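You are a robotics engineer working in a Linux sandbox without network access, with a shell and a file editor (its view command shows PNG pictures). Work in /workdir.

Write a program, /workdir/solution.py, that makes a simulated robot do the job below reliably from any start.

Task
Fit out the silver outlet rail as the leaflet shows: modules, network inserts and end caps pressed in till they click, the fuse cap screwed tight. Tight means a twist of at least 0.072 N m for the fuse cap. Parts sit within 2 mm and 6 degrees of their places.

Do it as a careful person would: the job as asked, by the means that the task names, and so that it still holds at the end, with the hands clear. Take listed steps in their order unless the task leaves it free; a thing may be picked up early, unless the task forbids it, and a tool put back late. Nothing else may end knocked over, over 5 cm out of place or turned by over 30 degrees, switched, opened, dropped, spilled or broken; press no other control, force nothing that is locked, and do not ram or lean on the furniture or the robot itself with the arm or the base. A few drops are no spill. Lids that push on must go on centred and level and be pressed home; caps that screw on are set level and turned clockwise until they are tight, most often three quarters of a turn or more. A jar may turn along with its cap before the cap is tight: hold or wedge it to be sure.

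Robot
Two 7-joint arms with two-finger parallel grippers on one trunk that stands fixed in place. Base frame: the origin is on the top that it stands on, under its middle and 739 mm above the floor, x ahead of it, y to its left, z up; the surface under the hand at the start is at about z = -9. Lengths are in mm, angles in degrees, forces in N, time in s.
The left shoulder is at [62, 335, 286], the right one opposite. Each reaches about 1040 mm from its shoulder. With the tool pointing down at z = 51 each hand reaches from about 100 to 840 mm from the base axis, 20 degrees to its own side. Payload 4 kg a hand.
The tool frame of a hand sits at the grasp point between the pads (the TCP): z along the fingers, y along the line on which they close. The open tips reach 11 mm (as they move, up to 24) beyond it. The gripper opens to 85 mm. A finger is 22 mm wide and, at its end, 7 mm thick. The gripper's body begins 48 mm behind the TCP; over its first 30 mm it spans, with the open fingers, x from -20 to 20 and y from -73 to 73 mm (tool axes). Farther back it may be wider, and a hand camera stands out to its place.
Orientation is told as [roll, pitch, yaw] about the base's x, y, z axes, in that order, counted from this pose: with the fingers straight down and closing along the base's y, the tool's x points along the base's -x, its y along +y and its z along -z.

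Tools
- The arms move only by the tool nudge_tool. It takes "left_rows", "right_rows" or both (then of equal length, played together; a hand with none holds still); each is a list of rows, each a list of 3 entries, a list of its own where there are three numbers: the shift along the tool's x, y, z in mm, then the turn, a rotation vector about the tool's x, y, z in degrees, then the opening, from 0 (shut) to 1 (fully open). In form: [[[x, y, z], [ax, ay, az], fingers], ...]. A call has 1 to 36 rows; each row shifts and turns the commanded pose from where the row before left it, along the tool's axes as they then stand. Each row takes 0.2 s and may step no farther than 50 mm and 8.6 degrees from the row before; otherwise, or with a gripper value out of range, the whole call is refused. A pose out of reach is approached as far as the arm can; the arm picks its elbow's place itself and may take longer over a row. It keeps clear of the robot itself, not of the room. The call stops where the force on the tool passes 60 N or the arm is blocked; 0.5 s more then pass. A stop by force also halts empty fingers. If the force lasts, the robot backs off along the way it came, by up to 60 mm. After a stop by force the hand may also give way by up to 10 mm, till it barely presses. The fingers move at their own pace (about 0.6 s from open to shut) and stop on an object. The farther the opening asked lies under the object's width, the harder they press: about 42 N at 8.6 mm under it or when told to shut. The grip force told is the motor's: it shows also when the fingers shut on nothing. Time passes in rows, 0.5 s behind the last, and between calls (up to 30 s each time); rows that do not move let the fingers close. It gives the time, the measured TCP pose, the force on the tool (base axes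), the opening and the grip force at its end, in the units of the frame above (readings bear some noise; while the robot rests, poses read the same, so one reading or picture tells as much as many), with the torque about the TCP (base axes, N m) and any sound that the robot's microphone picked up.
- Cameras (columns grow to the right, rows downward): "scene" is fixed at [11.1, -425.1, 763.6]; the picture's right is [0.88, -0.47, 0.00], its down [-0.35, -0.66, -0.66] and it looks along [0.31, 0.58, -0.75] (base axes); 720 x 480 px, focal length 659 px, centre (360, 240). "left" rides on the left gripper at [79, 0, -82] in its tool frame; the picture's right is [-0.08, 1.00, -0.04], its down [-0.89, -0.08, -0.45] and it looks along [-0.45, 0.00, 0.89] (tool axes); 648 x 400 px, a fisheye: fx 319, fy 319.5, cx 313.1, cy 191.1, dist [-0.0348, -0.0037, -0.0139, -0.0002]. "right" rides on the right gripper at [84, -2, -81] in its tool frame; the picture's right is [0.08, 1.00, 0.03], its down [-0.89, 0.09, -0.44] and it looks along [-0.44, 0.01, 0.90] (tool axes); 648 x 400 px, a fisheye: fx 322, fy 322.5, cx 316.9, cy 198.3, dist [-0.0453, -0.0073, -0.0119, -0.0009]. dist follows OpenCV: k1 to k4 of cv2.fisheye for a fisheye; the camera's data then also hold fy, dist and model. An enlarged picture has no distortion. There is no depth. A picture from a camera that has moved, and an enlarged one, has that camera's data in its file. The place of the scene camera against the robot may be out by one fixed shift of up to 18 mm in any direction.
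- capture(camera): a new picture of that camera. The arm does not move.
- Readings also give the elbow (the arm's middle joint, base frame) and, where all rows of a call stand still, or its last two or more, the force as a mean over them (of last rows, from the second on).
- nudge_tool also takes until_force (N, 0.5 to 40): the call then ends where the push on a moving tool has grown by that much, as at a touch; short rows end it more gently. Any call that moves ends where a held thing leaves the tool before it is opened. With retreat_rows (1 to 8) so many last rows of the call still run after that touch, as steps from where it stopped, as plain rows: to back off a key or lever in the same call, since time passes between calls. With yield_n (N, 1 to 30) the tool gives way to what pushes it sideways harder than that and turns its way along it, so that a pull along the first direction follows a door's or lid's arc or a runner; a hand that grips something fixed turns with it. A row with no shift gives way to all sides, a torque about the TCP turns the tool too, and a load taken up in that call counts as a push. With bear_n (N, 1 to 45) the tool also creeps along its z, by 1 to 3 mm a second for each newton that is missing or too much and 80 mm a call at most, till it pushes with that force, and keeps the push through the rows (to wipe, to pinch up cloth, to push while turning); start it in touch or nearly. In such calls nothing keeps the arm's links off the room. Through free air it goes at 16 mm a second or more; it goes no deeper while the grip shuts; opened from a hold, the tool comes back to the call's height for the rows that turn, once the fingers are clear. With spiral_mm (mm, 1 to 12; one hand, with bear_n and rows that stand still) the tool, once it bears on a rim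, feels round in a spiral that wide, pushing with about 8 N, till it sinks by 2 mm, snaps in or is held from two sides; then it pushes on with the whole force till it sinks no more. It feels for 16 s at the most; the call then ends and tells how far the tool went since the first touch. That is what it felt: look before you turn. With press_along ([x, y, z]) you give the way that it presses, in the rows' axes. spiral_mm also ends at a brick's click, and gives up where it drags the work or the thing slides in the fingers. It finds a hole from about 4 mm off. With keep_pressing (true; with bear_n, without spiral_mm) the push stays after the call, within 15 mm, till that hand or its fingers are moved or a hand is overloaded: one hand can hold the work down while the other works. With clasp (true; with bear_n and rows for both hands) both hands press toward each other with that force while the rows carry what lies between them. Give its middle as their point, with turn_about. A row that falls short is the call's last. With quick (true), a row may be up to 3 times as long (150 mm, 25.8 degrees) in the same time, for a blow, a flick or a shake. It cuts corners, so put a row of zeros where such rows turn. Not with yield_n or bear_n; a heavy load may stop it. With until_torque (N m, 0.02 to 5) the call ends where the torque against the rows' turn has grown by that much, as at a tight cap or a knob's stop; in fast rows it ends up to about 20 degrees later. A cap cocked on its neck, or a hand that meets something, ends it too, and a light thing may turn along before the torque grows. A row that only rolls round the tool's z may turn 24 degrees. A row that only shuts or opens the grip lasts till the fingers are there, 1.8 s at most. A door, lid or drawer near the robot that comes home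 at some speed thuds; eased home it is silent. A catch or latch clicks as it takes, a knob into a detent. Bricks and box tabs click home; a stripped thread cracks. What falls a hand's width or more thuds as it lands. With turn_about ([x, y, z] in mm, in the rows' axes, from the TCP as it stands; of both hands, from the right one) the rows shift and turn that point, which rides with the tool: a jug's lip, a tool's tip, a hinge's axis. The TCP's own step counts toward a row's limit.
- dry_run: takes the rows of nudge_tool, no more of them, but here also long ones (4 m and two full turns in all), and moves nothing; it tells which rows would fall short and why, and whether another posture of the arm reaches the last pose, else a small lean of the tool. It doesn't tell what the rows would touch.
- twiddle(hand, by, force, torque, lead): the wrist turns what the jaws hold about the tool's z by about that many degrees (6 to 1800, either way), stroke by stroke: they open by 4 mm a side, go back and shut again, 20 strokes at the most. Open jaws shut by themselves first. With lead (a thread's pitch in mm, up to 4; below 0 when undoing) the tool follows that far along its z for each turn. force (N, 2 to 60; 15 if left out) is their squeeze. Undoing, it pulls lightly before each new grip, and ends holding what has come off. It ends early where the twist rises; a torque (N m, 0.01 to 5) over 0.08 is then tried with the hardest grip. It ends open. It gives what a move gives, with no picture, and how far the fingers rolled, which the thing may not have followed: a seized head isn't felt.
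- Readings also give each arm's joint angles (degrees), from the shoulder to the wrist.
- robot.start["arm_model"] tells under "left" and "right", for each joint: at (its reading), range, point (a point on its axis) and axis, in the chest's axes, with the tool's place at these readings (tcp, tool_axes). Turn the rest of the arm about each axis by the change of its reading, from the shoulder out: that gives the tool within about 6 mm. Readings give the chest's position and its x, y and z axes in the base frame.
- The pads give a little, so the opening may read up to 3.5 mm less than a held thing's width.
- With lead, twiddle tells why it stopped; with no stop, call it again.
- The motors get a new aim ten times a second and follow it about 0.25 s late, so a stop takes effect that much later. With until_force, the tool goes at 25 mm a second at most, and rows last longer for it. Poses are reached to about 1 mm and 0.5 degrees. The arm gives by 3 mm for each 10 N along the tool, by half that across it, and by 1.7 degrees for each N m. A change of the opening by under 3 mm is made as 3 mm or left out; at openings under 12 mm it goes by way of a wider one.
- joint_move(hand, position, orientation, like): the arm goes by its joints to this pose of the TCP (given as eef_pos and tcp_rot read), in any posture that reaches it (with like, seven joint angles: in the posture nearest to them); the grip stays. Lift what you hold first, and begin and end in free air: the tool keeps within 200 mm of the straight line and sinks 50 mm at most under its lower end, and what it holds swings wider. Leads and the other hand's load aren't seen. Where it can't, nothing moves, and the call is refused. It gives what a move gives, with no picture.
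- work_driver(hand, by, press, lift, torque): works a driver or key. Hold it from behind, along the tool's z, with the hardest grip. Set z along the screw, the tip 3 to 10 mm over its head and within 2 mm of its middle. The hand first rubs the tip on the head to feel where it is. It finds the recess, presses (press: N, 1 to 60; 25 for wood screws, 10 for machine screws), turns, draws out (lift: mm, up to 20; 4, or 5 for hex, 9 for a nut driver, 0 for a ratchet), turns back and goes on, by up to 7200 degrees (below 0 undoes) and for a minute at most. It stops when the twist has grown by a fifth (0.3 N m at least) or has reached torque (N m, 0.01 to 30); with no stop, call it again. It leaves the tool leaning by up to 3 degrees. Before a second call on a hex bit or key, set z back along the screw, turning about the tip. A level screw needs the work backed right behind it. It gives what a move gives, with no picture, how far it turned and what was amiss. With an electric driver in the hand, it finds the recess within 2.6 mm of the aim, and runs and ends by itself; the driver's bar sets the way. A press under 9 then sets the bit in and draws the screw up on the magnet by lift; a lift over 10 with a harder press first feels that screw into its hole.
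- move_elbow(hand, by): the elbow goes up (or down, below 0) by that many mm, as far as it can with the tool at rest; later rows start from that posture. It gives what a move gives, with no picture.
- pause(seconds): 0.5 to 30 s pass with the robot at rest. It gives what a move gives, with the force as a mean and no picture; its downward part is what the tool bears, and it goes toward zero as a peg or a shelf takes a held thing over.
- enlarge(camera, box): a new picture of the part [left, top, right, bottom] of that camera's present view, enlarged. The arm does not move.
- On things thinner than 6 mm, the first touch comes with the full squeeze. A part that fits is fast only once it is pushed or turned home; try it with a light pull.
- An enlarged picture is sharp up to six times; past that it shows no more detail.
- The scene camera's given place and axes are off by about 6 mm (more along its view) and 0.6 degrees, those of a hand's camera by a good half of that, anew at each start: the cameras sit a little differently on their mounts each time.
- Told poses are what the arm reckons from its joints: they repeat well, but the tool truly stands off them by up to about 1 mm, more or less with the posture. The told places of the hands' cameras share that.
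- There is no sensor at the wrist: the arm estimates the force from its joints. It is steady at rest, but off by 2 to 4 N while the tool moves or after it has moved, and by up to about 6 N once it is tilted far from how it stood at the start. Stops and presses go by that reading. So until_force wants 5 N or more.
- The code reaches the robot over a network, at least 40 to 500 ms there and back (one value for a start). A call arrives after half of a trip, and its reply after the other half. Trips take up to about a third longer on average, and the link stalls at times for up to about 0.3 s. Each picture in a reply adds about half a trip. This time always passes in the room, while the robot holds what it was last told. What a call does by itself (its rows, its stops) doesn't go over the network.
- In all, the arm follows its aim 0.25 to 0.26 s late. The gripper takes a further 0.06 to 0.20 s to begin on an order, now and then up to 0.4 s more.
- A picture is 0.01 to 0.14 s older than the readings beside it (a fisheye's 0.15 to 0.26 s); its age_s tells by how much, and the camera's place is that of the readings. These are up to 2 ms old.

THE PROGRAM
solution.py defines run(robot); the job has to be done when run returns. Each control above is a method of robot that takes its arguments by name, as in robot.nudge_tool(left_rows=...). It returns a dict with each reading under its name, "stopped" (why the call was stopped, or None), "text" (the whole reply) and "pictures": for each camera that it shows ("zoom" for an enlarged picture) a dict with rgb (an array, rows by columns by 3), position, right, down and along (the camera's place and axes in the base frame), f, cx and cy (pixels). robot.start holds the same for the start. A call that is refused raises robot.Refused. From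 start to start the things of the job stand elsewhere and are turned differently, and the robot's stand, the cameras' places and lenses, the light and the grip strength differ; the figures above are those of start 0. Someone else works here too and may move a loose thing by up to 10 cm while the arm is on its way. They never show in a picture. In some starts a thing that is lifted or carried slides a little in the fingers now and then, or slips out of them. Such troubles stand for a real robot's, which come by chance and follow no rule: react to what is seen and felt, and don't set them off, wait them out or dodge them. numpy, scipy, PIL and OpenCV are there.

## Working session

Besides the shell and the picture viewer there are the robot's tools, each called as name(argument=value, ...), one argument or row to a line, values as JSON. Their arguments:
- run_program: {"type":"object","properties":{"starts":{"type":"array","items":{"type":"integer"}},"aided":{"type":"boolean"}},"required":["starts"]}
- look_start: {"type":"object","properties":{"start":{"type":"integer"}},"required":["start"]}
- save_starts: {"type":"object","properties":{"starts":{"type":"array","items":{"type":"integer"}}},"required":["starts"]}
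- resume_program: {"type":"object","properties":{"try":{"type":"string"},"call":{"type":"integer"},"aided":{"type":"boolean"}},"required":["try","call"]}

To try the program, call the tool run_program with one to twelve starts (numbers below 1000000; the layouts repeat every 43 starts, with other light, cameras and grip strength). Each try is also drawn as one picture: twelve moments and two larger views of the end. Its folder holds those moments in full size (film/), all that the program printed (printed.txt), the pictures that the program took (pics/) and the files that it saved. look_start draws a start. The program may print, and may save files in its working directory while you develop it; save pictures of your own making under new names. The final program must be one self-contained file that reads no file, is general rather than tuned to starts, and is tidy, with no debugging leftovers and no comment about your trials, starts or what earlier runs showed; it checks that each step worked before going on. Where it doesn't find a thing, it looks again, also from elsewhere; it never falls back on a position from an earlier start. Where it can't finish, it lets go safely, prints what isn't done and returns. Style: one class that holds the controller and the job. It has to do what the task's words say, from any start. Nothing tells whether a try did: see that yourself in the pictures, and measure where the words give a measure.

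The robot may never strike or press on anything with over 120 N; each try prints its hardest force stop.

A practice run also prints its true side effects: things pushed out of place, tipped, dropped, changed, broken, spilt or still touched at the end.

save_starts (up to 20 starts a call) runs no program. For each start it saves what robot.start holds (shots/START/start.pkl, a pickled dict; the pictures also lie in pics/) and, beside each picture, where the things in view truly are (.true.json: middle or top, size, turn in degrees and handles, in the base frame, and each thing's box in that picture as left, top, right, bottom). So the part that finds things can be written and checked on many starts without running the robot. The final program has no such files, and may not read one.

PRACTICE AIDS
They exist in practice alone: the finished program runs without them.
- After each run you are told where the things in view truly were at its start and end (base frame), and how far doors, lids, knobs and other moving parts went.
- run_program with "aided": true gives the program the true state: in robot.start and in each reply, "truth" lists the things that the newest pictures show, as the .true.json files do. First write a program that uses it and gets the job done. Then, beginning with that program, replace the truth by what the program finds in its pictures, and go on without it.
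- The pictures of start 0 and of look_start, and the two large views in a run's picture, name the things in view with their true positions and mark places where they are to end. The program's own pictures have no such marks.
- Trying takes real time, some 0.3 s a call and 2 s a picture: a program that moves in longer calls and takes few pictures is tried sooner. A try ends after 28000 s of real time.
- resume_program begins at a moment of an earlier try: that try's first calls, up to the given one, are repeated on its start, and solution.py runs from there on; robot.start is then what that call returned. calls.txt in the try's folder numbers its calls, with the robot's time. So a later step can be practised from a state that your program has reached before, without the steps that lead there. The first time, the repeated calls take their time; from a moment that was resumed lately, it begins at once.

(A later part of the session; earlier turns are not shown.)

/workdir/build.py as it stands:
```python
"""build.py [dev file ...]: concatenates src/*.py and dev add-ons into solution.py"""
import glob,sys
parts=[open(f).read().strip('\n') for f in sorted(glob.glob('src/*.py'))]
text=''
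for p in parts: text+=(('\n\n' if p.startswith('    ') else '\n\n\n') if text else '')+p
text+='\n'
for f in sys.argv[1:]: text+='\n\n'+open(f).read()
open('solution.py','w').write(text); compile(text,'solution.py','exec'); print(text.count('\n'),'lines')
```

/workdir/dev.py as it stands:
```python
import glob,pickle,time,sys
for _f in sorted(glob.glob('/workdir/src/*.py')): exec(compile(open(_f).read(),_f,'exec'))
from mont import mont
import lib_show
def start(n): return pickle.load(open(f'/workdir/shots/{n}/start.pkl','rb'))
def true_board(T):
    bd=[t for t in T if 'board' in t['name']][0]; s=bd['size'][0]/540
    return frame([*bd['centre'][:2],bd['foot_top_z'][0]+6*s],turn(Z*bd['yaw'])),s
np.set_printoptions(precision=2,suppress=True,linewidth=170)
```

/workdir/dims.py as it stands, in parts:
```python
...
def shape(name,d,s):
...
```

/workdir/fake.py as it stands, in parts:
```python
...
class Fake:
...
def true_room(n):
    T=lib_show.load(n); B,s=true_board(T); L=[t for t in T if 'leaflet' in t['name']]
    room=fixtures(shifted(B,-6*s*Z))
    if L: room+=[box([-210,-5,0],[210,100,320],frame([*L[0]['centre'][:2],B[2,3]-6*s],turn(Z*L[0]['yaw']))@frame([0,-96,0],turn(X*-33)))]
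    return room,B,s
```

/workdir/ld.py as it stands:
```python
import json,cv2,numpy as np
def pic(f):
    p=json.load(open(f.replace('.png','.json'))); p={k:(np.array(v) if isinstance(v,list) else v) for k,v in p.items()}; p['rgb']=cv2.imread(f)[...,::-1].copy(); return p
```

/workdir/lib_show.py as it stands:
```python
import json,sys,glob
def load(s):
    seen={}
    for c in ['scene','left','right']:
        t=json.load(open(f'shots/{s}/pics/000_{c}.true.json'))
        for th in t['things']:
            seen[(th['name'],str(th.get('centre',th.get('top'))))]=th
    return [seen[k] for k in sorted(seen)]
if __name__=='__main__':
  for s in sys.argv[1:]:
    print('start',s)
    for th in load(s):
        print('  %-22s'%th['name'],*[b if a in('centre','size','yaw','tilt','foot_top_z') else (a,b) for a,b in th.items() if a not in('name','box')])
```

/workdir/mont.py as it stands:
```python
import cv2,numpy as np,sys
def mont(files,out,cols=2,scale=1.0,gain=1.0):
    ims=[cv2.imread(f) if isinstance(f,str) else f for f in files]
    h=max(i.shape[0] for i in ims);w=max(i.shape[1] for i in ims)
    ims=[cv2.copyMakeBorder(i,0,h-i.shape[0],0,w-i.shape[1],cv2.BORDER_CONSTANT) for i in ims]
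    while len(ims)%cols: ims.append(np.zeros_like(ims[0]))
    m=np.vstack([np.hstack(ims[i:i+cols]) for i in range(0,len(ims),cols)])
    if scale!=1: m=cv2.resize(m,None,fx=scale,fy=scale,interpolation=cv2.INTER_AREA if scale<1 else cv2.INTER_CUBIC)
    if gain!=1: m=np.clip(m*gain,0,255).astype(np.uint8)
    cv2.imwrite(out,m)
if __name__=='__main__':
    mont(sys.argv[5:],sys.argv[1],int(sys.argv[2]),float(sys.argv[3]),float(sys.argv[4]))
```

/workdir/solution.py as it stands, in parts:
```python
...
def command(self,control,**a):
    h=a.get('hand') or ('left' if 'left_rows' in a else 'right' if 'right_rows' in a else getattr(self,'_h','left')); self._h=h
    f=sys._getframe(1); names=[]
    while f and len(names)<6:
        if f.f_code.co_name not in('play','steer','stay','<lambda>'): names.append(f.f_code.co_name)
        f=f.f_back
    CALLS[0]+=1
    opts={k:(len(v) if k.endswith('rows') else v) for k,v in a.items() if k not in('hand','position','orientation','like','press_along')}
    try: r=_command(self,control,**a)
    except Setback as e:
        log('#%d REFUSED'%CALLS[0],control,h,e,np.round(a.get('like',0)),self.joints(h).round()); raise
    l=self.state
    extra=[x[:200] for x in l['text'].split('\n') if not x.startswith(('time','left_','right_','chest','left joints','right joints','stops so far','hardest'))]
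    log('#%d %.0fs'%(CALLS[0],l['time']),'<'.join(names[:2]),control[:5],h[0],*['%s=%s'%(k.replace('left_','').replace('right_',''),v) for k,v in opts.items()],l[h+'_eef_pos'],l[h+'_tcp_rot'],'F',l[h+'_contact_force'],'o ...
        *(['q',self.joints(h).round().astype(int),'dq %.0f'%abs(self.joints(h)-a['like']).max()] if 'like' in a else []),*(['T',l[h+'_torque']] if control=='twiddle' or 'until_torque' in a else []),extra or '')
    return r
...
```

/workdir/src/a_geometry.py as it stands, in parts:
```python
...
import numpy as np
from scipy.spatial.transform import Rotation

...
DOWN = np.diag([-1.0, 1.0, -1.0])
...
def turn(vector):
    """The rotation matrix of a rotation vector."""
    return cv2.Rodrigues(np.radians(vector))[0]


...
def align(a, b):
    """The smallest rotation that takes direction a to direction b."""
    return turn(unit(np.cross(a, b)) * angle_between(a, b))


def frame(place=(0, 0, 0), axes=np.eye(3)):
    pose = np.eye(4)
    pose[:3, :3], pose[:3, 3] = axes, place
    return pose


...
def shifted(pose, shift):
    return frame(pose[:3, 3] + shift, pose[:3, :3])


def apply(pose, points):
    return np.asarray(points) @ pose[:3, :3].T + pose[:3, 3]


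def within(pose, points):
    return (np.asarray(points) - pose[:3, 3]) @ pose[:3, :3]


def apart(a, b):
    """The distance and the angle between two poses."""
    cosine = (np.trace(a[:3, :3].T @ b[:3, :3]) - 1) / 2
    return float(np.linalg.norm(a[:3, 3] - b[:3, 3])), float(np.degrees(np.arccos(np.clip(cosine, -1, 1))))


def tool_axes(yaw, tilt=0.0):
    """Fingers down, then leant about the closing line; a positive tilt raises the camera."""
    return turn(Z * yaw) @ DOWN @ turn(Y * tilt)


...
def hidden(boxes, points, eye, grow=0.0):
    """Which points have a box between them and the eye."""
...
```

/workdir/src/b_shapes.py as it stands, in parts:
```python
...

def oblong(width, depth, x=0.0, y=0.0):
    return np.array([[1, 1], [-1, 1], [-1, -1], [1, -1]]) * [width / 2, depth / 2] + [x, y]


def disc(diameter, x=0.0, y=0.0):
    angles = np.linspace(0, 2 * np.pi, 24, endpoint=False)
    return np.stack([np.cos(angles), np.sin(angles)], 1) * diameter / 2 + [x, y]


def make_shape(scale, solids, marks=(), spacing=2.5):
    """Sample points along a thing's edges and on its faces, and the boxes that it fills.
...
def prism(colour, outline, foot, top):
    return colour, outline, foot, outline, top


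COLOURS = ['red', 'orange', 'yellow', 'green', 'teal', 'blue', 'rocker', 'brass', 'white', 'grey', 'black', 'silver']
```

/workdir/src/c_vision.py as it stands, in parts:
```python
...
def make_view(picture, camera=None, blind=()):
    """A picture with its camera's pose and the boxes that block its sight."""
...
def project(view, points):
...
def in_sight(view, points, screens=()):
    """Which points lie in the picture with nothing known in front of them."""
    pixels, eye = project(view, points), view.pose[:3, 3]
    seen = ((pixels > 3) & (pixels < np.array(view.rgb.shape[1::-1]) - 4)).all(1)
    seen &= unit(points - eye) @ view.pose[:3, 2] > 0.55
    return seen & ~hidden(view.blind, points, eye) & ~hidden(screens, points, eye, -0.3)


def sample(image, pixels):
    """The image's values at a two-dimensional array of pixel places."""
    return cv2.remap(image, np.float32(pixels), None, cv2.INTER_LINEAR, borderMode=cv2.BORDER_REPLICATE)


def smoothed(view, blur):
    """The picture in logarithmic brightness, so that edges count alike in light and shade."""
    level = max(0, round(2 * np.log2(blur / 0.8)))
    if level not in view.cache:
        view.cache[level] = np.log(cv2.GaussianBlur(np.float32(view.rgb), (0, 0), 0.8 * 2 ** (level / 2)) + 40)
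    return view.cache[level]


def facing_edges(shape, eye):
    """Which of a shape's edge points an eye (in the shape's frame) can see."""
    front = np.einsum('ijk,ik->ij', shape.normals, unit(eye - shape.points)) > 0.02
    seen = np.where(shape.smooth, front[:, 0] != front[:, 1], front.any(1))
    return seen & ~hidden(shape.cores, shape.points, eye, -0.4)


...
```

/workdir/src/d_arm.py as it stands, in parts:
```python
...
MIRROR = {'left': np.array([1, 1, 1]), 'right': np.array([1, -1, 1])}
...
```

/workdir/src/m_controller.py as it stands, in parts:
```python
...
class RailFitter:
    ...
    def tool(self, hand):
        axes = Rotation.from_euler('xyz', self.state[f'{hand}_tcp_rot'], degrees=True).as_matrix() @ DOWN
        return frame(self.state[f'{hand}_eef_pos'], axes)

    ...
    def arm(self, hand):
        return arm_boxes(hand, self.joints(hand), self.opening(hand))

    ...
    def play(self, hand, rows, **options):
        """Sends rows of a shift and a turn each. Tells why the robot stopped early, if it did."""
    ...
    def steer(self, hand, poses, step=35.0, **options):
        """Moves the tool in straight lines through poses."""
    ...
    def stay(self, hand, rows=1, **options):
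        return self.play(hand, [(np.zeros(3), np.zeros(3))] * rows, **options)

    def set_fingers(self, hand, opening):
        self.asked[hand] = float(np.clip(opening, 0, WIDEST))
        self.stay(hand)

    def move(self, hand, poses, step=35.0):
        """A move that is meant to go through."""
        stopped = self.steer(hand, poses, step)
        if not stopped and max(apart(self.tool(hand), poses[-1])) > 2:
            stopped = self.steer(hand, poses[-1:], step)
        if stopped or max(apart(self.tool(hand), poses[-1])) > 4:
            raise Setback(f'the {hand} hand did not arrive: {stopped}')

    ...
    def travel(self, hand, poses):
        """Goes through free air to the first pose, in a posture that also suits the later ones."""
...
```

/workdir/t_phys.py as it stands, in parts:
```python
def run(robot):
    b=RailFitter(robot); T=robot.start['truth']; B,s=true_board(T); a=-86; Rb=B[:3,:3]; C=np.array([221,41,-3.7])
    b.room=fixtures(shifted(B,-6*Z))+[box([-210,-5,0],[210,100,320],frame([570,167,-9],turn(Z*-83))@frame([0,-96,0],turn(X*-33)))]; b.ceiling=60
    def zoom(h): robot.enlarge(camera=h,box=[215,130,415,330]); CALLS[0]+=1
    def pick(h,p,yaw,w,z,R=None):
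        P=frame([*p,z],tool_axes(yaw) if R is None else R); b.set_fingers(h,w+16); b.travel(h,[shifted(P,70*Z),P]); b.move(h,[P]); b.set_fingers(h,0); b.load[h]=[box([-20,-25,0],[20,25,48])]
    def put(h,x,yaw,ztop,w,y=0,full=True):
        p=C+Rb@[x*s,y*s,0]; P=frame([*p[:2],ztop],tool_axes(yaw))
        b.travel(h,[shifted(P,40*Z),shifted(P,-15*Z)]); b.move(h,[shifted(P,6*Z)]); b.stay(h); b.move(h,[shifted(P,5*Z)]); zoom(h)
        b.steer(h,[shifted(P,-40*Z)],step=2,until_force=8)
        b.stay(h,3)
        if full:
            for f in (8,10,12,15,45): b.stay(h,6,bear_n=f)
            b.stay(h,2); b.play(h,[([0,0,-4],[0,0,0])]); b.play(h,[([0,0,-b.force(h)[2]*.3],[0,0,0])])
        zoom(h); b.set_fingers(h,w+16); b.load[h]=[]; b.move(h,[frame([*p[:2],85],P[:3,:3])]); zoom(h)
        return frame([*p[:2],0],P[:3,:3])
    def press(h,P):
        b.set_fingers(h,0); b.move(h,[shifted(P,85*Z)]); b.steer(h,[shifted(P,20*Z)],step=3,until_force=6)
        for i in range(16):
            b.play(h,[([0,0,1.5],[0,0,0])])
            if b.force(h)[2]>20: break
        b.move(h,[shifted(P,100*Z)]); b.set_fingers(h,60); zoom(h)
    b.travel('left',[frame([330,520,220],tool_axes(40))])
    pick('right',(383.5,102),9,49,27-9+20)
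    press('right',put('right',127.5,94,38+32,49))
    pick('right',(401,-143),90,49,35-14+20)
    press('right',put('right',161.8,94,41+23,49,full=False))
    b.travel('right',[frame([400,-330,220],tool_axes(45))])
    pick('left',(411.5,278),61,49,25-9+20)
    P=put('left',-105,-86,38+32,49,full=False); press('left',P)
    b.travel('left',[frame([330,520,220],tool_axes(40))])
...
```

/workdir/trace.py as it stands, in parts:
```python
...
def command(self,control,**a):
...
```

```bash
cd /workdir && sed -i 's/extra=\[x\[:200\]/extra=[x.split("; the commanded")[0].replace("the force on the tool changed by as much as was asked","touch")[:200]/' trace.py; cat $(ls -d runs/*_start0 | tail -1)/log.txt | sed 's/; the commanded.*//' | cut -c1-300 | tail -n +45 | grep -v "travel\|move<\|set_fingers<press"
```

```text
#49 93s put<run nudge r rows=1 [232.4, -111.8, 69.3] [-0.2, 0.1, 93.8] F [-0.1, -0.3, -0.5] op 48.9 
#52 96s put<run nudge r rows=23 until_force=8 [231.4, -110.6, 66.8] [-0.1, 0.2, 93.8] F [0.0, -1.8, 0.4] op 48.9 ["stopped in row 4 (right hand): the force on the tool changed by as much as was asked
#53 97s put<run nudge r rows=3 [231.5, -110.6, 66.8] [-0.1, 0.2, 93.8] F [-0.2, -1.4, 0.1] op 48.9 
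#55 99s set_fingers<put nudge r rows=1 [231.5, -110.6, 66.7] [-0.1, 0.1, 93.8] F [0.3, -1.3, -0.2] op 64.8 
#60 106s press<run nudge r rows=22 until_force=6 [231.9, -110.4, 63.8] [-0.1, 0.2, 93.7] F [-0.2, -1.0, 0.7] op 0.0 ["stopped in row 9 (right hand): the force on the tool changed by as much as was asked
#61 107s press<run nudge r rows=1 [232.1, -110.5, 63.6] [-0.2, 0.1, 94.2] F [-1.1, -2.2, 12.6] op 0.0 
#62 108s press<run nudge r rows=1 [232.3, -110.5, 63.6] [-0.2, 0.1, 94.2] F [-1.0, -1.7, 9.1] op 0.0 
#63 110s press<run nudge r rows=1 [232.2, -110.1, 63.6] [-0.3, 0.2, 94.2] F [-0.1, -2.7, 13.1] op 0.0 
#64 110s press<run nudge r rows=1 [232.4, -110.2, 63.5] [-0.3, 0.0, 94.1] F [-0.2, -2.1, 18.7] op 0.0 
#65 112s press<run nudge r rows=1 [233.0, -110.2, 63.6] [-0.2, -0.1, 94.2] F [-1.5, -1.8, 21.7] op 0.0 
#71 120s set_fingers<pick nudge l rows=1 [330.1, 520.2, 220.1] [0.0, 0.0, 40.0] F [-0.6, -0.3, -0.6] op 65.2 
#76 131s set_fingers<pick nudge l rows=1 [412.7, 278.1, 44.2] [-1.2, -0.2, 61.2] F [-1.8, 1.5, 24.1] op 32.3 
```

```bash
cd /workdir && python - <<'EOF'
s=open('t_phys.py').read()
s=s.replace("C=np.array([221,41,-3.7])","C=np.array([237.7,101.3,-3])").replace("frame([570,167,-9],turn(Z*-83))","frame([604,76,-9],turn(Z*-95))")
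s=s[:s.index("    b.travel('left',[frame([330,520,220]")]
s=s.replace("for f in (8,10,12,15,45): b.stay(h,6,bear_n=f)","if b.tool(h)[2,3]>ztop-8: b.stay(h,10,bear_n=8,spiral_mm=3)\n            for f in (8,15,22,30,45): b.stay(h,6,bear_n=f)").replace("b.stay(h,2); b.play(h,[([0,0,-4],[0,0,0])]); ","")
s+='''    b.travel('right',[frame([400,-330,220],tool_axes(45))]); h='left'
    pick(h,(459,331),164,30,30-9+23)
    P=put(h,-105,176,31+33+14,30)
    pick(h,(418,287),94,52,38-14+20)
    put(h,-161.8,86,21+41+6,52)
    pick(h,(431,-22),45,23,25-10+23)
    P=frame(P[:3,3],tool_axes(86)); b.travel(h,[shifted(P,110*Z),shifted(P,60*Z)]); b.move(h,[shifted(P,88*Z)]); zoom(h)
    b.steer(h,[shifted(P,30*Z)],step=2,until_force=6)
    if b.tool(h)[2,3]>77: b.stay(h,10,bear_n=6,spiral_mm=3)
    zoom(h); b.set_fingers(h,40); zoom(h); robot.enlarge(camera='scene',box=[230,150,380,250])
    for i in range(8):
        b.command('twiddle',hand=h,by=120,force=20,torque=0.1,lead=2); zoom(h)
        if 'twist' in b.state['text']: break
    b.set_fingers(h,0); b.stay(h,3,until_torque=1)
    for i in range(5): b.play(h,[([0,0,0],[0,0,1])]*2,until_torque=.15)
    b.set_fingers(h,40); robot.enlarge(camera='scene',box=[230,150,380,250])
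'''
open('t_phys.py','w').write(s)
EOF
python build.py trace.py t_phys.py
```

```text
709 lines
```

run_program(
  starts=[3],
  aided=true,
)

```text
start 3: the program crashed; ended at 36 s after 12 calls; force stops 0; side effects: pw fuse is still touched; picture: runs/017_start3/film.png
truly, at the start (base frame, mm): black switch module middle [344.0, -34.0, 11.0], turned -107.0 degrees; grey fuse module middle [459.0, 331.0, 13.0], turned 74.0 degrees; white mains module middle [398.0, 30.0, 14.0], turned 172.0 degrees; white mains module middle [324.0, 46.0, 14.0], turned -103.0 degrees; red backup module middle [347.0, 278.0, 14.0], turned -103.0 degrees; green charger module middle [391.0, 342.0, 14.0], turned -87.0 degrees; yellow video module middle [402.0, 144.0, 14.0], turned -21.0 degrees; teal data module middle [465.0, 105.0, 7.0], turned 175.0 degrees; fuse cap middle [431.0, -22.0, 11.0], turned 124.0 degrees; network insert middle [346.0, -92.0, 4.0], turned -148.0 degrees; blue end cap middle [418.0, 287.0, 18.0], turned 94.0 degrees; network insert middle [250.0, -169.0, 4.0], turned -84.0 degrees; blue end cap middle [398.0, -151.0, 6.0], turned -5.0 degrees; outlet rail leaflet middle [604.0, 76.0, 123.0], turned -95.0 degrees; teal t-shirt middle [265.0, -317.0, 32.0], its own corners (two of the hem, then the upper outer ends) [[397.0, -370.0, -8.0], [263.0, -336.0, -8.0], [355.0, -246.0, -7.0], [329.0, -400.0, -8.0]], the middle of its top edge [126.0, -299.0, 0.0], 13% lying open; outlet kit board middle [313.0, 96.0, 0.0], turned -94.0 degrees
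truly, at the end (base frame, mm): black switch module middle [344.0, -34.0, 11.0], turned -107.0 degrees; grey fuse module middle [459.0, 331.0, 78.0], turned 74.0 degrees; white mains module middle [398.0, 30.0, 14.0], turned 172.0 degrees; white mains module middle [324.0, 46.0, 13.0], turned -103.0 degrees; red backup module middle [347.0, 278.0, 13.0], turned -103.0 degrees; green charger module middle [391.0, 342.0, 13.0], turned -87.0 degrees; yellow video module middle [402.0, 144.0, 14.0], turned -21.0 degrees; teal data module middle [465.0, 105.0, 7.0], turned 175.0 degrees; fuse cap middle [486.0, -31.0, 4.0], turned 37.0 degrees; network insert middle [346.0, -92.0, 4.0], turned -151.0 degrees; blue end cap middle [418.0, 287.0, 18.0], turned 93.0 degrees; network insert middle [250.0, -169.0, 4.0], turned -85.0 degrees; blue end cap middle [398.0, -151.0, 6.0], turned -6.0 degrees; teal t-shirt middle [265.0, -317.0, 32.0], its own corners (two of the hem, then the upper outer ends) [[397.0, -370.0, -8.0], [263.0, -336.0, -8.0], [355.0, -246.0, -7.0], [329.0, -400.0, -8.0]], the middle of its top edge [126.0, -299.0, 0.0], 13% lying open; outlet rail leaflet middle [604.0, 76.0, 123.0], turned -95.0 degrees; outlet kit board middle [313.0, 96.0, 0.0], turned -94.0 degrees
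Traceback (most recent call last):
  File "solution.py", line 696, in run
    P=put(h,-105,176,31+33+14,30)
  File "solution.py", line 679, in put
    b.travel(h,[shifted(P,40*Z),shifted(P,-15*Z)]); b.move(h,[shifted(P,6*Z)]); b.stay(h); b.move(h,[shifted(P,5*Z)]); zoom(h)
    ~~~~~~~~^^^^^^^^^^^^^^^^^^^^^^^^^^^^^^^^^^^^^^
  File "solution.py", line 633, in travel
    raise Setback(f'the {hand} arm finds no way')
<run_path>.Setback: the left arm finds no way
```

```bash
cd /workdir && cat $(ls -d runs/*_start3 | tail -1)/log.txt | cut -c1-330 | grep -v "travel\|move<\|set_fingers<press"
```

```text
#8 22s set_fingers<pick nudge l rows=1 [497.3, 218.6, 306.7] [-0.2, 0.2, 0.1] F [1.0, 0.1, 0.6] op 46.5 
#11 34s set_fingers<pick nudge l rows=1 [458.3, 331.0, 43.7] [-0.1, -0.1, 164.0] F [0.0, 1.8, 0.8] op 29.7 
```

```bash
cd /workdir && python - <<'EOF'
from dev import *
from ld import pic
from scipy.optimize import least_squares
v=make_view(pic('runs/005_start2/pics/002_zoom.png'))
uv=np.array([(318,11),(660,199),(480,470),(207,251)])
def pose(x): return frame([x[0],x[1],x[2]],turn(Z*x[3])@turn(X*x[4]))
def pts(x): return apply(pose(x),[[-210,x[5],0],[210,x[5],0],[210,0,0],[-210,0,0]])
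r=least_squares(lambda x:np.r_[(project(v,pts(x))-uv).ravel(),x[2]*.1],[530,150,0,-82,55,320]); print(r.x,r.fun)
P=pose(r.x); gx,gy=np.meshgrid(np.arange(-220,220,.4),np.arange(r.x[5]+10,-10,-.4))
im=sample(v.rgb,project(v,apply(P,np.stack([gx,gy,0*gx],-1)))); cv2.imwrite('v/a.png',np.clip(im[...,::-1]*1.4,0,255))
EOF
```

```text
[541.26 148.68   7.98 -81.86  60.43 300.46] [-0.24  0.36  0.21 -0.26 -0.32  0.06  0.36 -0.04  0.8 ][ WARN:0@0.481] global loadsave.cpp:1063 imwrite_ Unsupported depth image for selected encoder is fallbacked to CV_8U.
```

View /workdir/v/a.png

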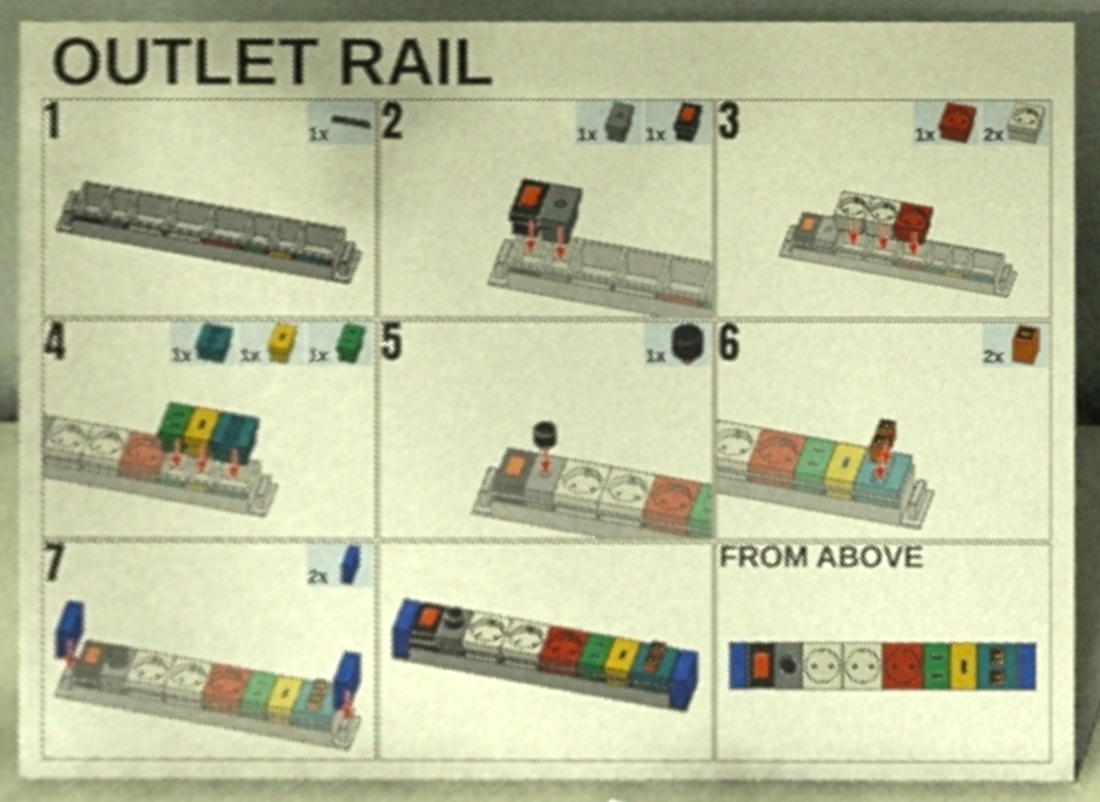

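```bash
cd /workdir && python - <<'EOF'
s=open('src/a_geometry.py').read()
s=s.replace("from scipy.spatial.transform","from scipy.spatial import ConvexHull\nfrom scipy.spatial.transform")
open('src/a_geometry.py','w').write(s)
s=open('src/b_shapes.py').read()
s=s[:s.index("COLOURS = [")]
s=s.replace("def oblong(","""COLOURS = ['red', 'orange', 'yellow', 'green', 'teal', 'blue', 'rocker', 'brass', 'white', 'grey', 'black', 'silver']
PITCHES = {'black': 30, 'grey': 30, 'white': 45, 'red': 45, 'green': 30, 'yellow': 30, 'teal': 45}
BOARD_THICKNESS, RAIL_HEIGHT, MODULE_HEIGHT, FLANGE = 6.0, 34.0, 33.0, 11.0


def oblong(""",1)
s+='''def tapered(colour, width, depth, chamfer, top):
    """A block with chamfered lower edges."""
    return [(colour, oblong(width - 2 * chamfer, depth - 2 * chamfer), 0, oblong(width, depth), chamfer),
            prism(colour, oblong(width, depth), chamfer, top)]


def part_shape(kind, scale):
    """An end cap, an insert, the fuse cap, or the module of that colour."""
    if kind == 'end cap':
        return make_shape(scale, [prism('blue', oblong(17.8, 51.7), 0, 41)], [(None, oblong(9.6, 38.4), 0, -1)])
    if kind == 'insert':
        return make_shape(scale, tapered('orange', 15, 17, 1.2, 21.5), [('black', oblong(12, 13), 21.5, 1)], 1.8)
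    if kind == 'fuse cap':
        return make_shape(scale, [prism('brass', disc(9.1), 0, 11.7), prism('black', disc(23), 11.7, 26.7)], (), 2)
    solids = tapered(kind, PITCHES[kind] - 4.8, 43.3, 1.85, 22.3)
    solids.append(prism(kind, oblong(PITCHES[kind] - 0.8, 51.7), 22.3, MODULE_HEIGHT))
    if kind == 'black':
        solids.append(prism('rocker', oblong(14, 26), MODULE_HEIGHT, 36))
    marks = {'black': [], 'grey': [(None, disc(10.4))], 'white': [(None, disc(37.8))], 'red': [('red', disc(37.8))],
             'green': [(None, oblong(13.7, 6.2, 0, y)) for y in (-10.35, 10.35)], 'yellow': [(None, oblong(7.9, 17.6))],
             'teal': [(None, oblong(15.8, 17.7, 0, y)) for y in (-11.5, 11.5)]}[kind]
    return make_shape(scale, solids, [(colour, outline, MODULE_HEIGHT, 1) for colour, outline in marks])


def bay_middles(order):
    pitches = np.array([PITCHES[kind] for kind in order])
    return np.cumsum(pitches) - (pitches + pitches.sum()) / 2


def rail_shape(order, scale):
    solids = [prism('silver', oblong(303.8, 51.4), 0, RAIL_HEIGHT)]
    for x in (-161.8, 161.8):
        solids += [prism('silver', oblong(8, 36, x), 3, 23.1), ('silver', oblong(8, 36, x), 23.1, oblong(5.6, 33.6, x), 24.3)]
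    bays = [(None, oblong(PITCHES[kind] - 3.8, 44.6, x), RAIL_HEIGHT, 1) for kind, x in zip(order, bay_middles(order))]
    return make_shape(scale, solids, bays, 3.5)


def board_shape(scale):
    """The board, whose top is at z = 0, with the outline of the rail on it."""
    return make_shape(scale, [prism('grey', oblong(540, 260), -BOARD_THICKNESS, 0),
                              prism('silver', oblong(302, 49, 0, -75), 0, RAIL_HEIGHT)], (), 10)


def resting_poses(shape):
    """A part as it rests over the origin: upright, on either side, and upside down."""
    planes = ConvexHull(shape.corners - shape.middle).equations
    poses = []
    for down in (-Z, X, Y, Z):
        plane = planes[np.argmax(planes[:, :3] @ down / -planes[:, 3])]
        axes = DOWN @ align(DOWN @ plane[:3], -Z) @ np.eye(3) if down[2] > 0 else align(plane[:3], -Z)
        poses.append(frame(-plane[3] * Z - axes @ shape.middle, axes))
    return poses
'''
s=s.replace("DOWN @ align(DOWN @ plane[:3], -Z) @ np.eye(3) if","DOWN if")
open('src/b_shapes.py','w').write(s)
EOF
cat > src/c_vision2.py <<'EOF'
def make_area(views, corners, margin, cell):
    """A grid over the bench that spans some points, for a search in these views."""
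    low, high = np.min(corners, 0)[:2] - margin, np.max(corners, 0)[:2] + margin
    grid = np.stack(np.meshgrid(*(np.arange(a, b, cell) for a, b in zip(low, high)), [0.0], indexing='ij'), -1)
    return Record(views=views, grid=np.float32(grid[:, :, 0]), cell=cell, layers={})


def evidence(area, height):
    """Maps of the area at a height: what speaks for an edge in each of eight directions, and for each colour."""
    level = round(height / (2 * area.cell))
    if level not in area.layers:
        points = area.grid + Z * level * 2 * area.cell
        coarse = points[2::5, 2::5]
        maps, cover = np.zeros((8 + len(COLOURS), *points.shape[:2]), np.float32), 0.7
        for view in area.views:
            seen = in_sight(view, coarse.reshape(-1, 3)).reshape(coarse.shape[:2])
            if seen.any():
                distance = np.median(np.linalg.norm(coarse[seen] - view.pose[:3, 3], axis=1))
                flat = sample(smoothed(view, 0.6 * area.cell * view.focal[0] / distance), project(view, points))
                seen = cv2.resize(np.float32(seen), points.shape[1::-1])
                maps += seen * np.array(edge_maps(flat) + colour_maps(flat - view.board_colour))
                cover = cover + seen
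        area.layers[level] = maps / cover
    return area.layers[level]


def edge_maps(image):
    along_x, along_y = cv2.Sobel(image, -1, 0, 1) / 3, cv2.Sobel(image, -1, 1, 0) / 3
    xx, yy, xy = ((a * b) @ np.ones(3, np.float32) for a, b in ((along_x, along_x), (along_y, along_y), (along_x, along_y)))
    squares = [np.maximum(float(np.cos(angle)) * (yy - xx) - float(np.sin(angle)) * 2 * xy - (xx + yy) / 2, 0)
               for angle in np.arange(8) * np.pi / 4]
    return [square / (square + 0.15 ** 2) - 0.2 for square in squares]


def colour_maps(image):
    return [np.zeros(image.shape[:2], np.float32)] * len(COLOURS)


def search(shape, poses, area, colour_share, count=1, detail=40):
    """Slides a shape over an area in each of some poses. Gives the best places as (score, pose)."""
    rim = int(max(np.abs(apply(pose, shape.corners)[:, :2]).max() for pose in poses) / area.cell) + 1
    places = area.grid[rim:-rim, rim:-rim]
    rows, columns = places.shape[:2]
    best, which = np.full((rows, columns), -9, np.float32), np.zeros((rows, columns), int)

    def mean_map(points, channels, most):
        total = np.zeros_like(best)
        chosen = np.linspace(0, len(points) - 1, most).astype(int)
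        for point, channel in zip(points[chosen], channels[chosen]):
            i, j = rim + round(point[0] / area.cell), rim + round(point[1] / area.cell)
            total += evidence(area, point[2])[channel, i:i + rows, j:j + columns]
        return total / most

    for index, pose in enumerate(poses):
        above, tangents = within(pose, Z * 1e5), shape.tangents @ pose[:3, :3].T
        edges = facing_edges(shape, above) & (np.abs(tangents[:, 2]) < 0.9)
        directions = np.round(np.arctan2(tangents[:, 1], tangents[:, 0]) * 8 / np.pi).astype(int) % 8
        score = mean_map(apply(pose, shape.points[edges]), directions[edges], detail)
        if colour_share:
            spots = (shape.facing @ pose[2, :3] > 0.5) & ~hidden(shape.cores, shape.spots, above, -0.4)
            score += colour_share * mean_map(apply(pose, shape.spots[spots]), 8 + shape.colours[spots], detail // 2)
        which[score > best] = index
        best = np.maximum(best, score)
    peaks = sorted(zip(*np.nonzero(best >= cv2.dilate(best, np.ones((9, 9))))), key=lambda at: -best[at])
    return [(float(best[at]), shifted(poses[which[at]], places[at])) for at in peaks[:count]]
EOF
cat >> dev.py <<'EOF'
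def draw(sh,pose,v,im=None,col=(0,255,0),r=20):
    im=v.rgb[...,::-1].copy() if im is None else im
    P=apply(pose,sh.points); ok=facing_edges(sh,within(pose,v.pose[:3,3]))&in_sight(v,P)
    for u in project(v,P[ok]): cv2.circle(im,(int(u[0]*16),int(u[1]*16)),r,col,-1,cv2.LINE_AA,4)
    return im
EOF
cat > t_board.py <<'EOF'
from fake import *
ims=[]
for n in list(range(46))+[86]:
    f=Fake(n); b=RailFitter(f); _,B,s=true_room(n); t=time.time()
    views=[]
    for c,p in f.start['pictures'].items():
        blind=sum([b.arm(h) for h in MIRROR if h!=c],[])+(b.arm(c)[:7] if c in MIRROR else [])
        views.append(make_view(p,c,blind)); views[-1].board_colour=0
    area=make_area(views,[[200,-290],[420,220]],330,5)
    res=[]
    for sc in np.arange(.91,1.1,.03):
        sh=board_shape(sc)
        r=search(sh,[frame(axes=turn(Z*a)) for a in np.arange(-130,-49,2)],area,0,detail=70)[0]; res.append((*r,sc))
    sco,P,sc=max(res,key=lambda r:r[0])
    print(n,'%.2f ds %.2f'%(sco,sc-s),within(B,P[:3,3])[:2].round(),'%.0f t %.1f'%(apart(P,B)[1],time.time()-t),end=' | ' if n%3<2 else '\n')
    if apart(P,B)[0]>25: ims+=[draw(board_shape(sc),P,v) for v in views]
if ims: mont(ims[:12],'v/a.png',3,.6)
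EOF
python t_board.py
```

```text
0 0.22 ds -0.03 [5. 3.] 0 t 0.5 | 1 0.22 ds 0.04 [ 0. -1.] 1 t 0.5 | 2 0.25 ds 0.02 [-5. 10.] 2 t 0.5
3 0.23 ds 0.02 [1. 7.] 0 t 0.5 | 4 0.25 ds -0.00 [ 5. -1.] 0 t 0.5 | 5 0.19 ds 0.04 [-11.  -9.] 1 t 0.5
6 0.22 ds 0.01 [-3. -0.] 1 t 0.5 | 7 0.17 ds 0.02 [-3.  6.] 0 t 0.5 | 8 0.21 ds 0.01 [11.  2.] 0 t 0.5
9 0.23 ds -0.01 [3. 4.] 1 t 0.5 | 10 0.23 ds -0.01 [2. 2.] 1 t 0.5 | 11 0.15 ds 0.01 [5. 4.] 0 t 0.5
12 0.26 ds 0.02 [-4. -2.] 1 t 0.5 | 13 0.20 ds 0.03 [5. 5.] 1 t 0.5 | 14 0.19 ds 0.01 [0. 0.] 0 t 0.5
15 0.23 ds 0.03 [ 8. -2.] 1 t 0.5 | 16 0.18 ds -0.01 [-8. -1.] 0 t 0.5 | 17 0.18 ds -0.00 [-7. -8.] 0 t 0.5
18 0.23 ds 0.04 [-11.   8.] 0 t 0.5 | 19 0.19 ds -0.01 [0. 8.] 1 t 0.5 | 20 0.16 ds 0.00 [-2. -9.] 2 t 0.5
21 0.17 ds 0.08 [30. -7.] 1 t 0.5 | 22 0.14 ds 0.02 [ 7. -4.] 1 t 0.5 | 23 0.18 ds 0.03 [-6. -3.] 1 t 0.5
24 0.23 ds 0.04 [17. -2.] 1 t 0.5 | 25 0.24 ds 0.02 [-2.  4.] 1 t 0.5 | 26 0.21 ds 0.01 [-3.  3.] 0 t 0.5
27 0.27 ds 0.06 [20.  5.] 1 t 0.5 | 28 0.16 ds -0.00 [5. 0.] 2 t 0.5 | 29 0.22 ds -0.05 [-21.   1.] 0 t 0.5
30 0.16 ds 0.02 [-5. -4.] 1 t 0.5 | 31 0.23 ds 0.01 [ -1. -22.] 1 t 0.5 | 32 0.17 ds 0.02 [ 5. 14.] 2 t 0.5
33 0.15 ds -0.03 [-1.  4.] 1 t 0.5 | 34 0.15 ds 0.01 [-2.  6.] 2 t 0.5 | 35 0.21 ds 0.01 [1. 8.] 1 t 0.5
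36 0.26 ds 0.02 [-2.  2.] 1 t 0.5 | 37 0.20 ds -0.00 [-10.   5.] 0 t 0.4 | 38 0.19 ds 0.02 [-7. -1.] 0 t 0.5
39 0.19 ds 0.01 [ 4. 19.] 1 t 0.5 | 40 0.25 ds -0.02 [-8.  6.] 1 t 0.4 | 41 0.18 ds 0.04 [15.  5.] 1 t 0.4
42 0.14 ds 0.02 [-5. -3.] 0 t 0.4 | 43 0.16 ds -0.00 [1. 8.] 0 t 0.5 | 44 0.14 ds -0.14 [28. 69.] 1 t 0.5
45 0.16 ds -0.13 [-45.  81.] 0 t 0.4 | 86 0.21 ds -0.00 [6. 8.] 0 t 0.5
```

View /workdir/v/a.png

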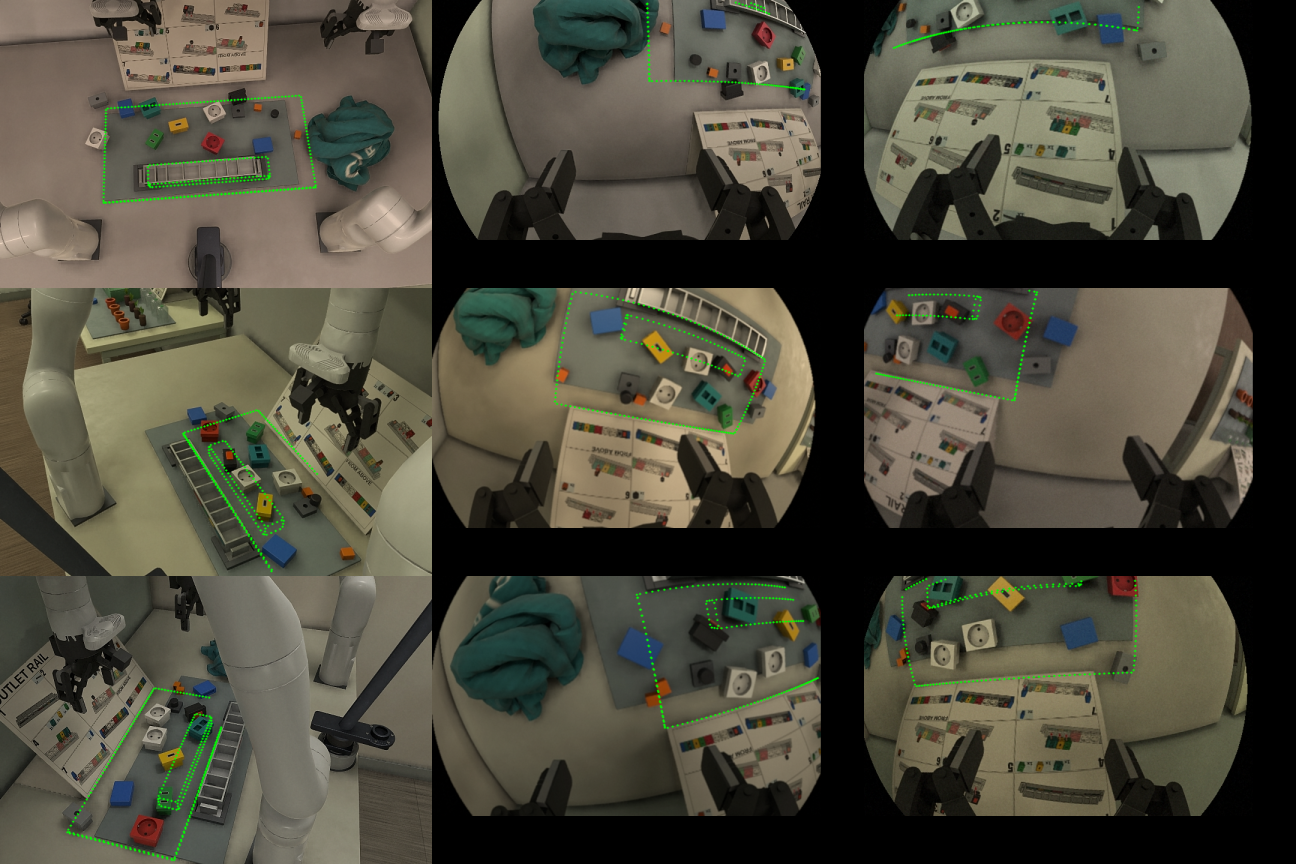

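save_starts(
  starts=[46,47,48,49,50,51,52,53,54,55,56,57,58,59,60,61,62,63,64,65],
)

```text
shots/46: start.pkl, pics/000_scene.true.json, pics/000_right.true.json, pics/000_left.true.json
shots/47: start.pkl, pics/000_scene.true.json, pics/000_right.true.json, pics/000_left.true.json
shots/48: start.pkl, pics/000_scene.true.json, pics/000_right.true.json, pics/000_left.true.json
shots/49: start.pkl, pics/000_scene.true.json, pics/000_right.true.json, pics/000_left.true.json
shots/50: start.pkl, pics/000_scene.true.json, pics/000_right.true.json, pics/000_left.true.json
shots/51: start.pkl, pics/000_scene.true.json, pics/000_right.true.json, pics/000_left.true.json
shots/52: start.pkl, pics/000_scene.true.json, pics/000_right.true.json, pics/000_left.true.json
shots/53: start.pkl, pics/000_scene.true.json, pics/000_right.true.json, pics/000_left.true.json
shots/54: start.pkl, pics/000_scene.true.json, pics/000_right.true.json, pics/000_left.true.json
shots/55: start.pkl, pics/000_scene.true.json, pics/000_right.true.json, pics/000_left.true.json
shots/56: start.pkl, pics/000_scene.true.json, pics/000_right.true.json, pics/000_left.true.json
shots/57: start.pkl, pics/000_scene.true.json, pics/000_right.true.json, pics/000_left.true.json
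shots/58: start.pkl, pics/000_scene.true.json, pics/000_right.true.json, pics/000_left.true.json
shots/59: start.pkl, pics/000_scene.true.json, pics/000_right.true.json, pics/000_left.true.json
shots/60: start.pkl, pics/000_scene.true.json, pics/000_right.true.json, pics/000_left.true.json
shots/61: start.pkl, pics/000_scene.true.json, pics/000_right.true.json, pics/000_left.true.json
shots/62: start.pkl, pics/000_scene.true.json, pics/000_right.true.json, pics/000_left.true.json
shots/63: start.pkl, pics/000_scene.true.json, pics/000_right.true.json, pics/000_left.true.json
shots/64: start.pkl, pics/000_scene.true.json, pics/000_right.true.json, pics/000_left.true.json
shots/65: start.pkl, pics/000_scene.true.json, pics/000_right.true.json, pics/000_left.true.json
```

save_starts(
  starts=[66,67,68,69,70,71,72,73,74,75,76,77,78,79,80,81,82,83,84,85],
)

```text
shots/66: start.pkl, pics/000_scene.true.json, pics/000_right.true.json, pics/000_left.true.json
shots/67: start.pkl, pics/000_scene.true.json, pics/000_right.true.json, pics/000_left.true.json
shots/68: start.pkl, pics/000_scene.true.json, pics/000_right.true.json, pics/000_left.true.json
shots/69: start.pkl, pics/000_scene.true.json, pics/000_right.true.json, pics/000_left.true.json
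shots/70: start.pkl, pics/000_scene.true.json, pics/000_right.true.json, pics/000_left.true.json
shots/71: start.pkl, pics/000_scene.true.json, pics/000_right.true.json, pics/000_left.true.json
shots/72: start.pkl, pics/000_scene.true.json, pics/000_right.true.json, pics/000_left.true.json
shots/73: start.pkl, pics/000_scene.true.json, pics/000_right.true.json, pics/000_left.true.json
shots/74: start.pkl, pics/000_scene.true.json, pics/000_right.true.json, pics/000_left.true.json
shots/75: start.pkl, pics/000_scene.true.json, pics/000_right.true.json, pics/000_left.true.json
shots/76: start.pkl, pics/000_scene.true.json, pics/000_right.true.json, pics/000_left.true.json
shots/77: start.pkl, pics/000_scene.true.json, pics/000_right.true.json, pics/000_left.true.json
shots/78: start.pkl, pics/000_scene.true.json, pics/000_right.true.json, pics/000_left.true.json
shots/79: start.pkl, pics/000_scene.true.json, pics/000_right.true.json, pics/000_left.true.json
shots/80: start.pkl, pics/000_scene.true.json, pics/000_right.true.json, pics/000_left.true.json
shots/81: start.pkl, pics/000_scene.true.json, pics/000_right.true.json, pics/000_left.true.json
shots/82: start.pkl, pics/000_scene.true.json, pics/000_right.true.json, pics/000_left.true.json
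shots/83: start.pkl, pics/000_scene.true.json, pics/000_right.true.json, pics/000_left.true.json
shots/84: start.pkl, pics/000_scene.true.json, pics/000_right.true.json, pics/000_left.true.json
shots/85: start.pkl, pics/000_scene.true.json, pics/000_right.true.json, pics/000_left.true.json
```

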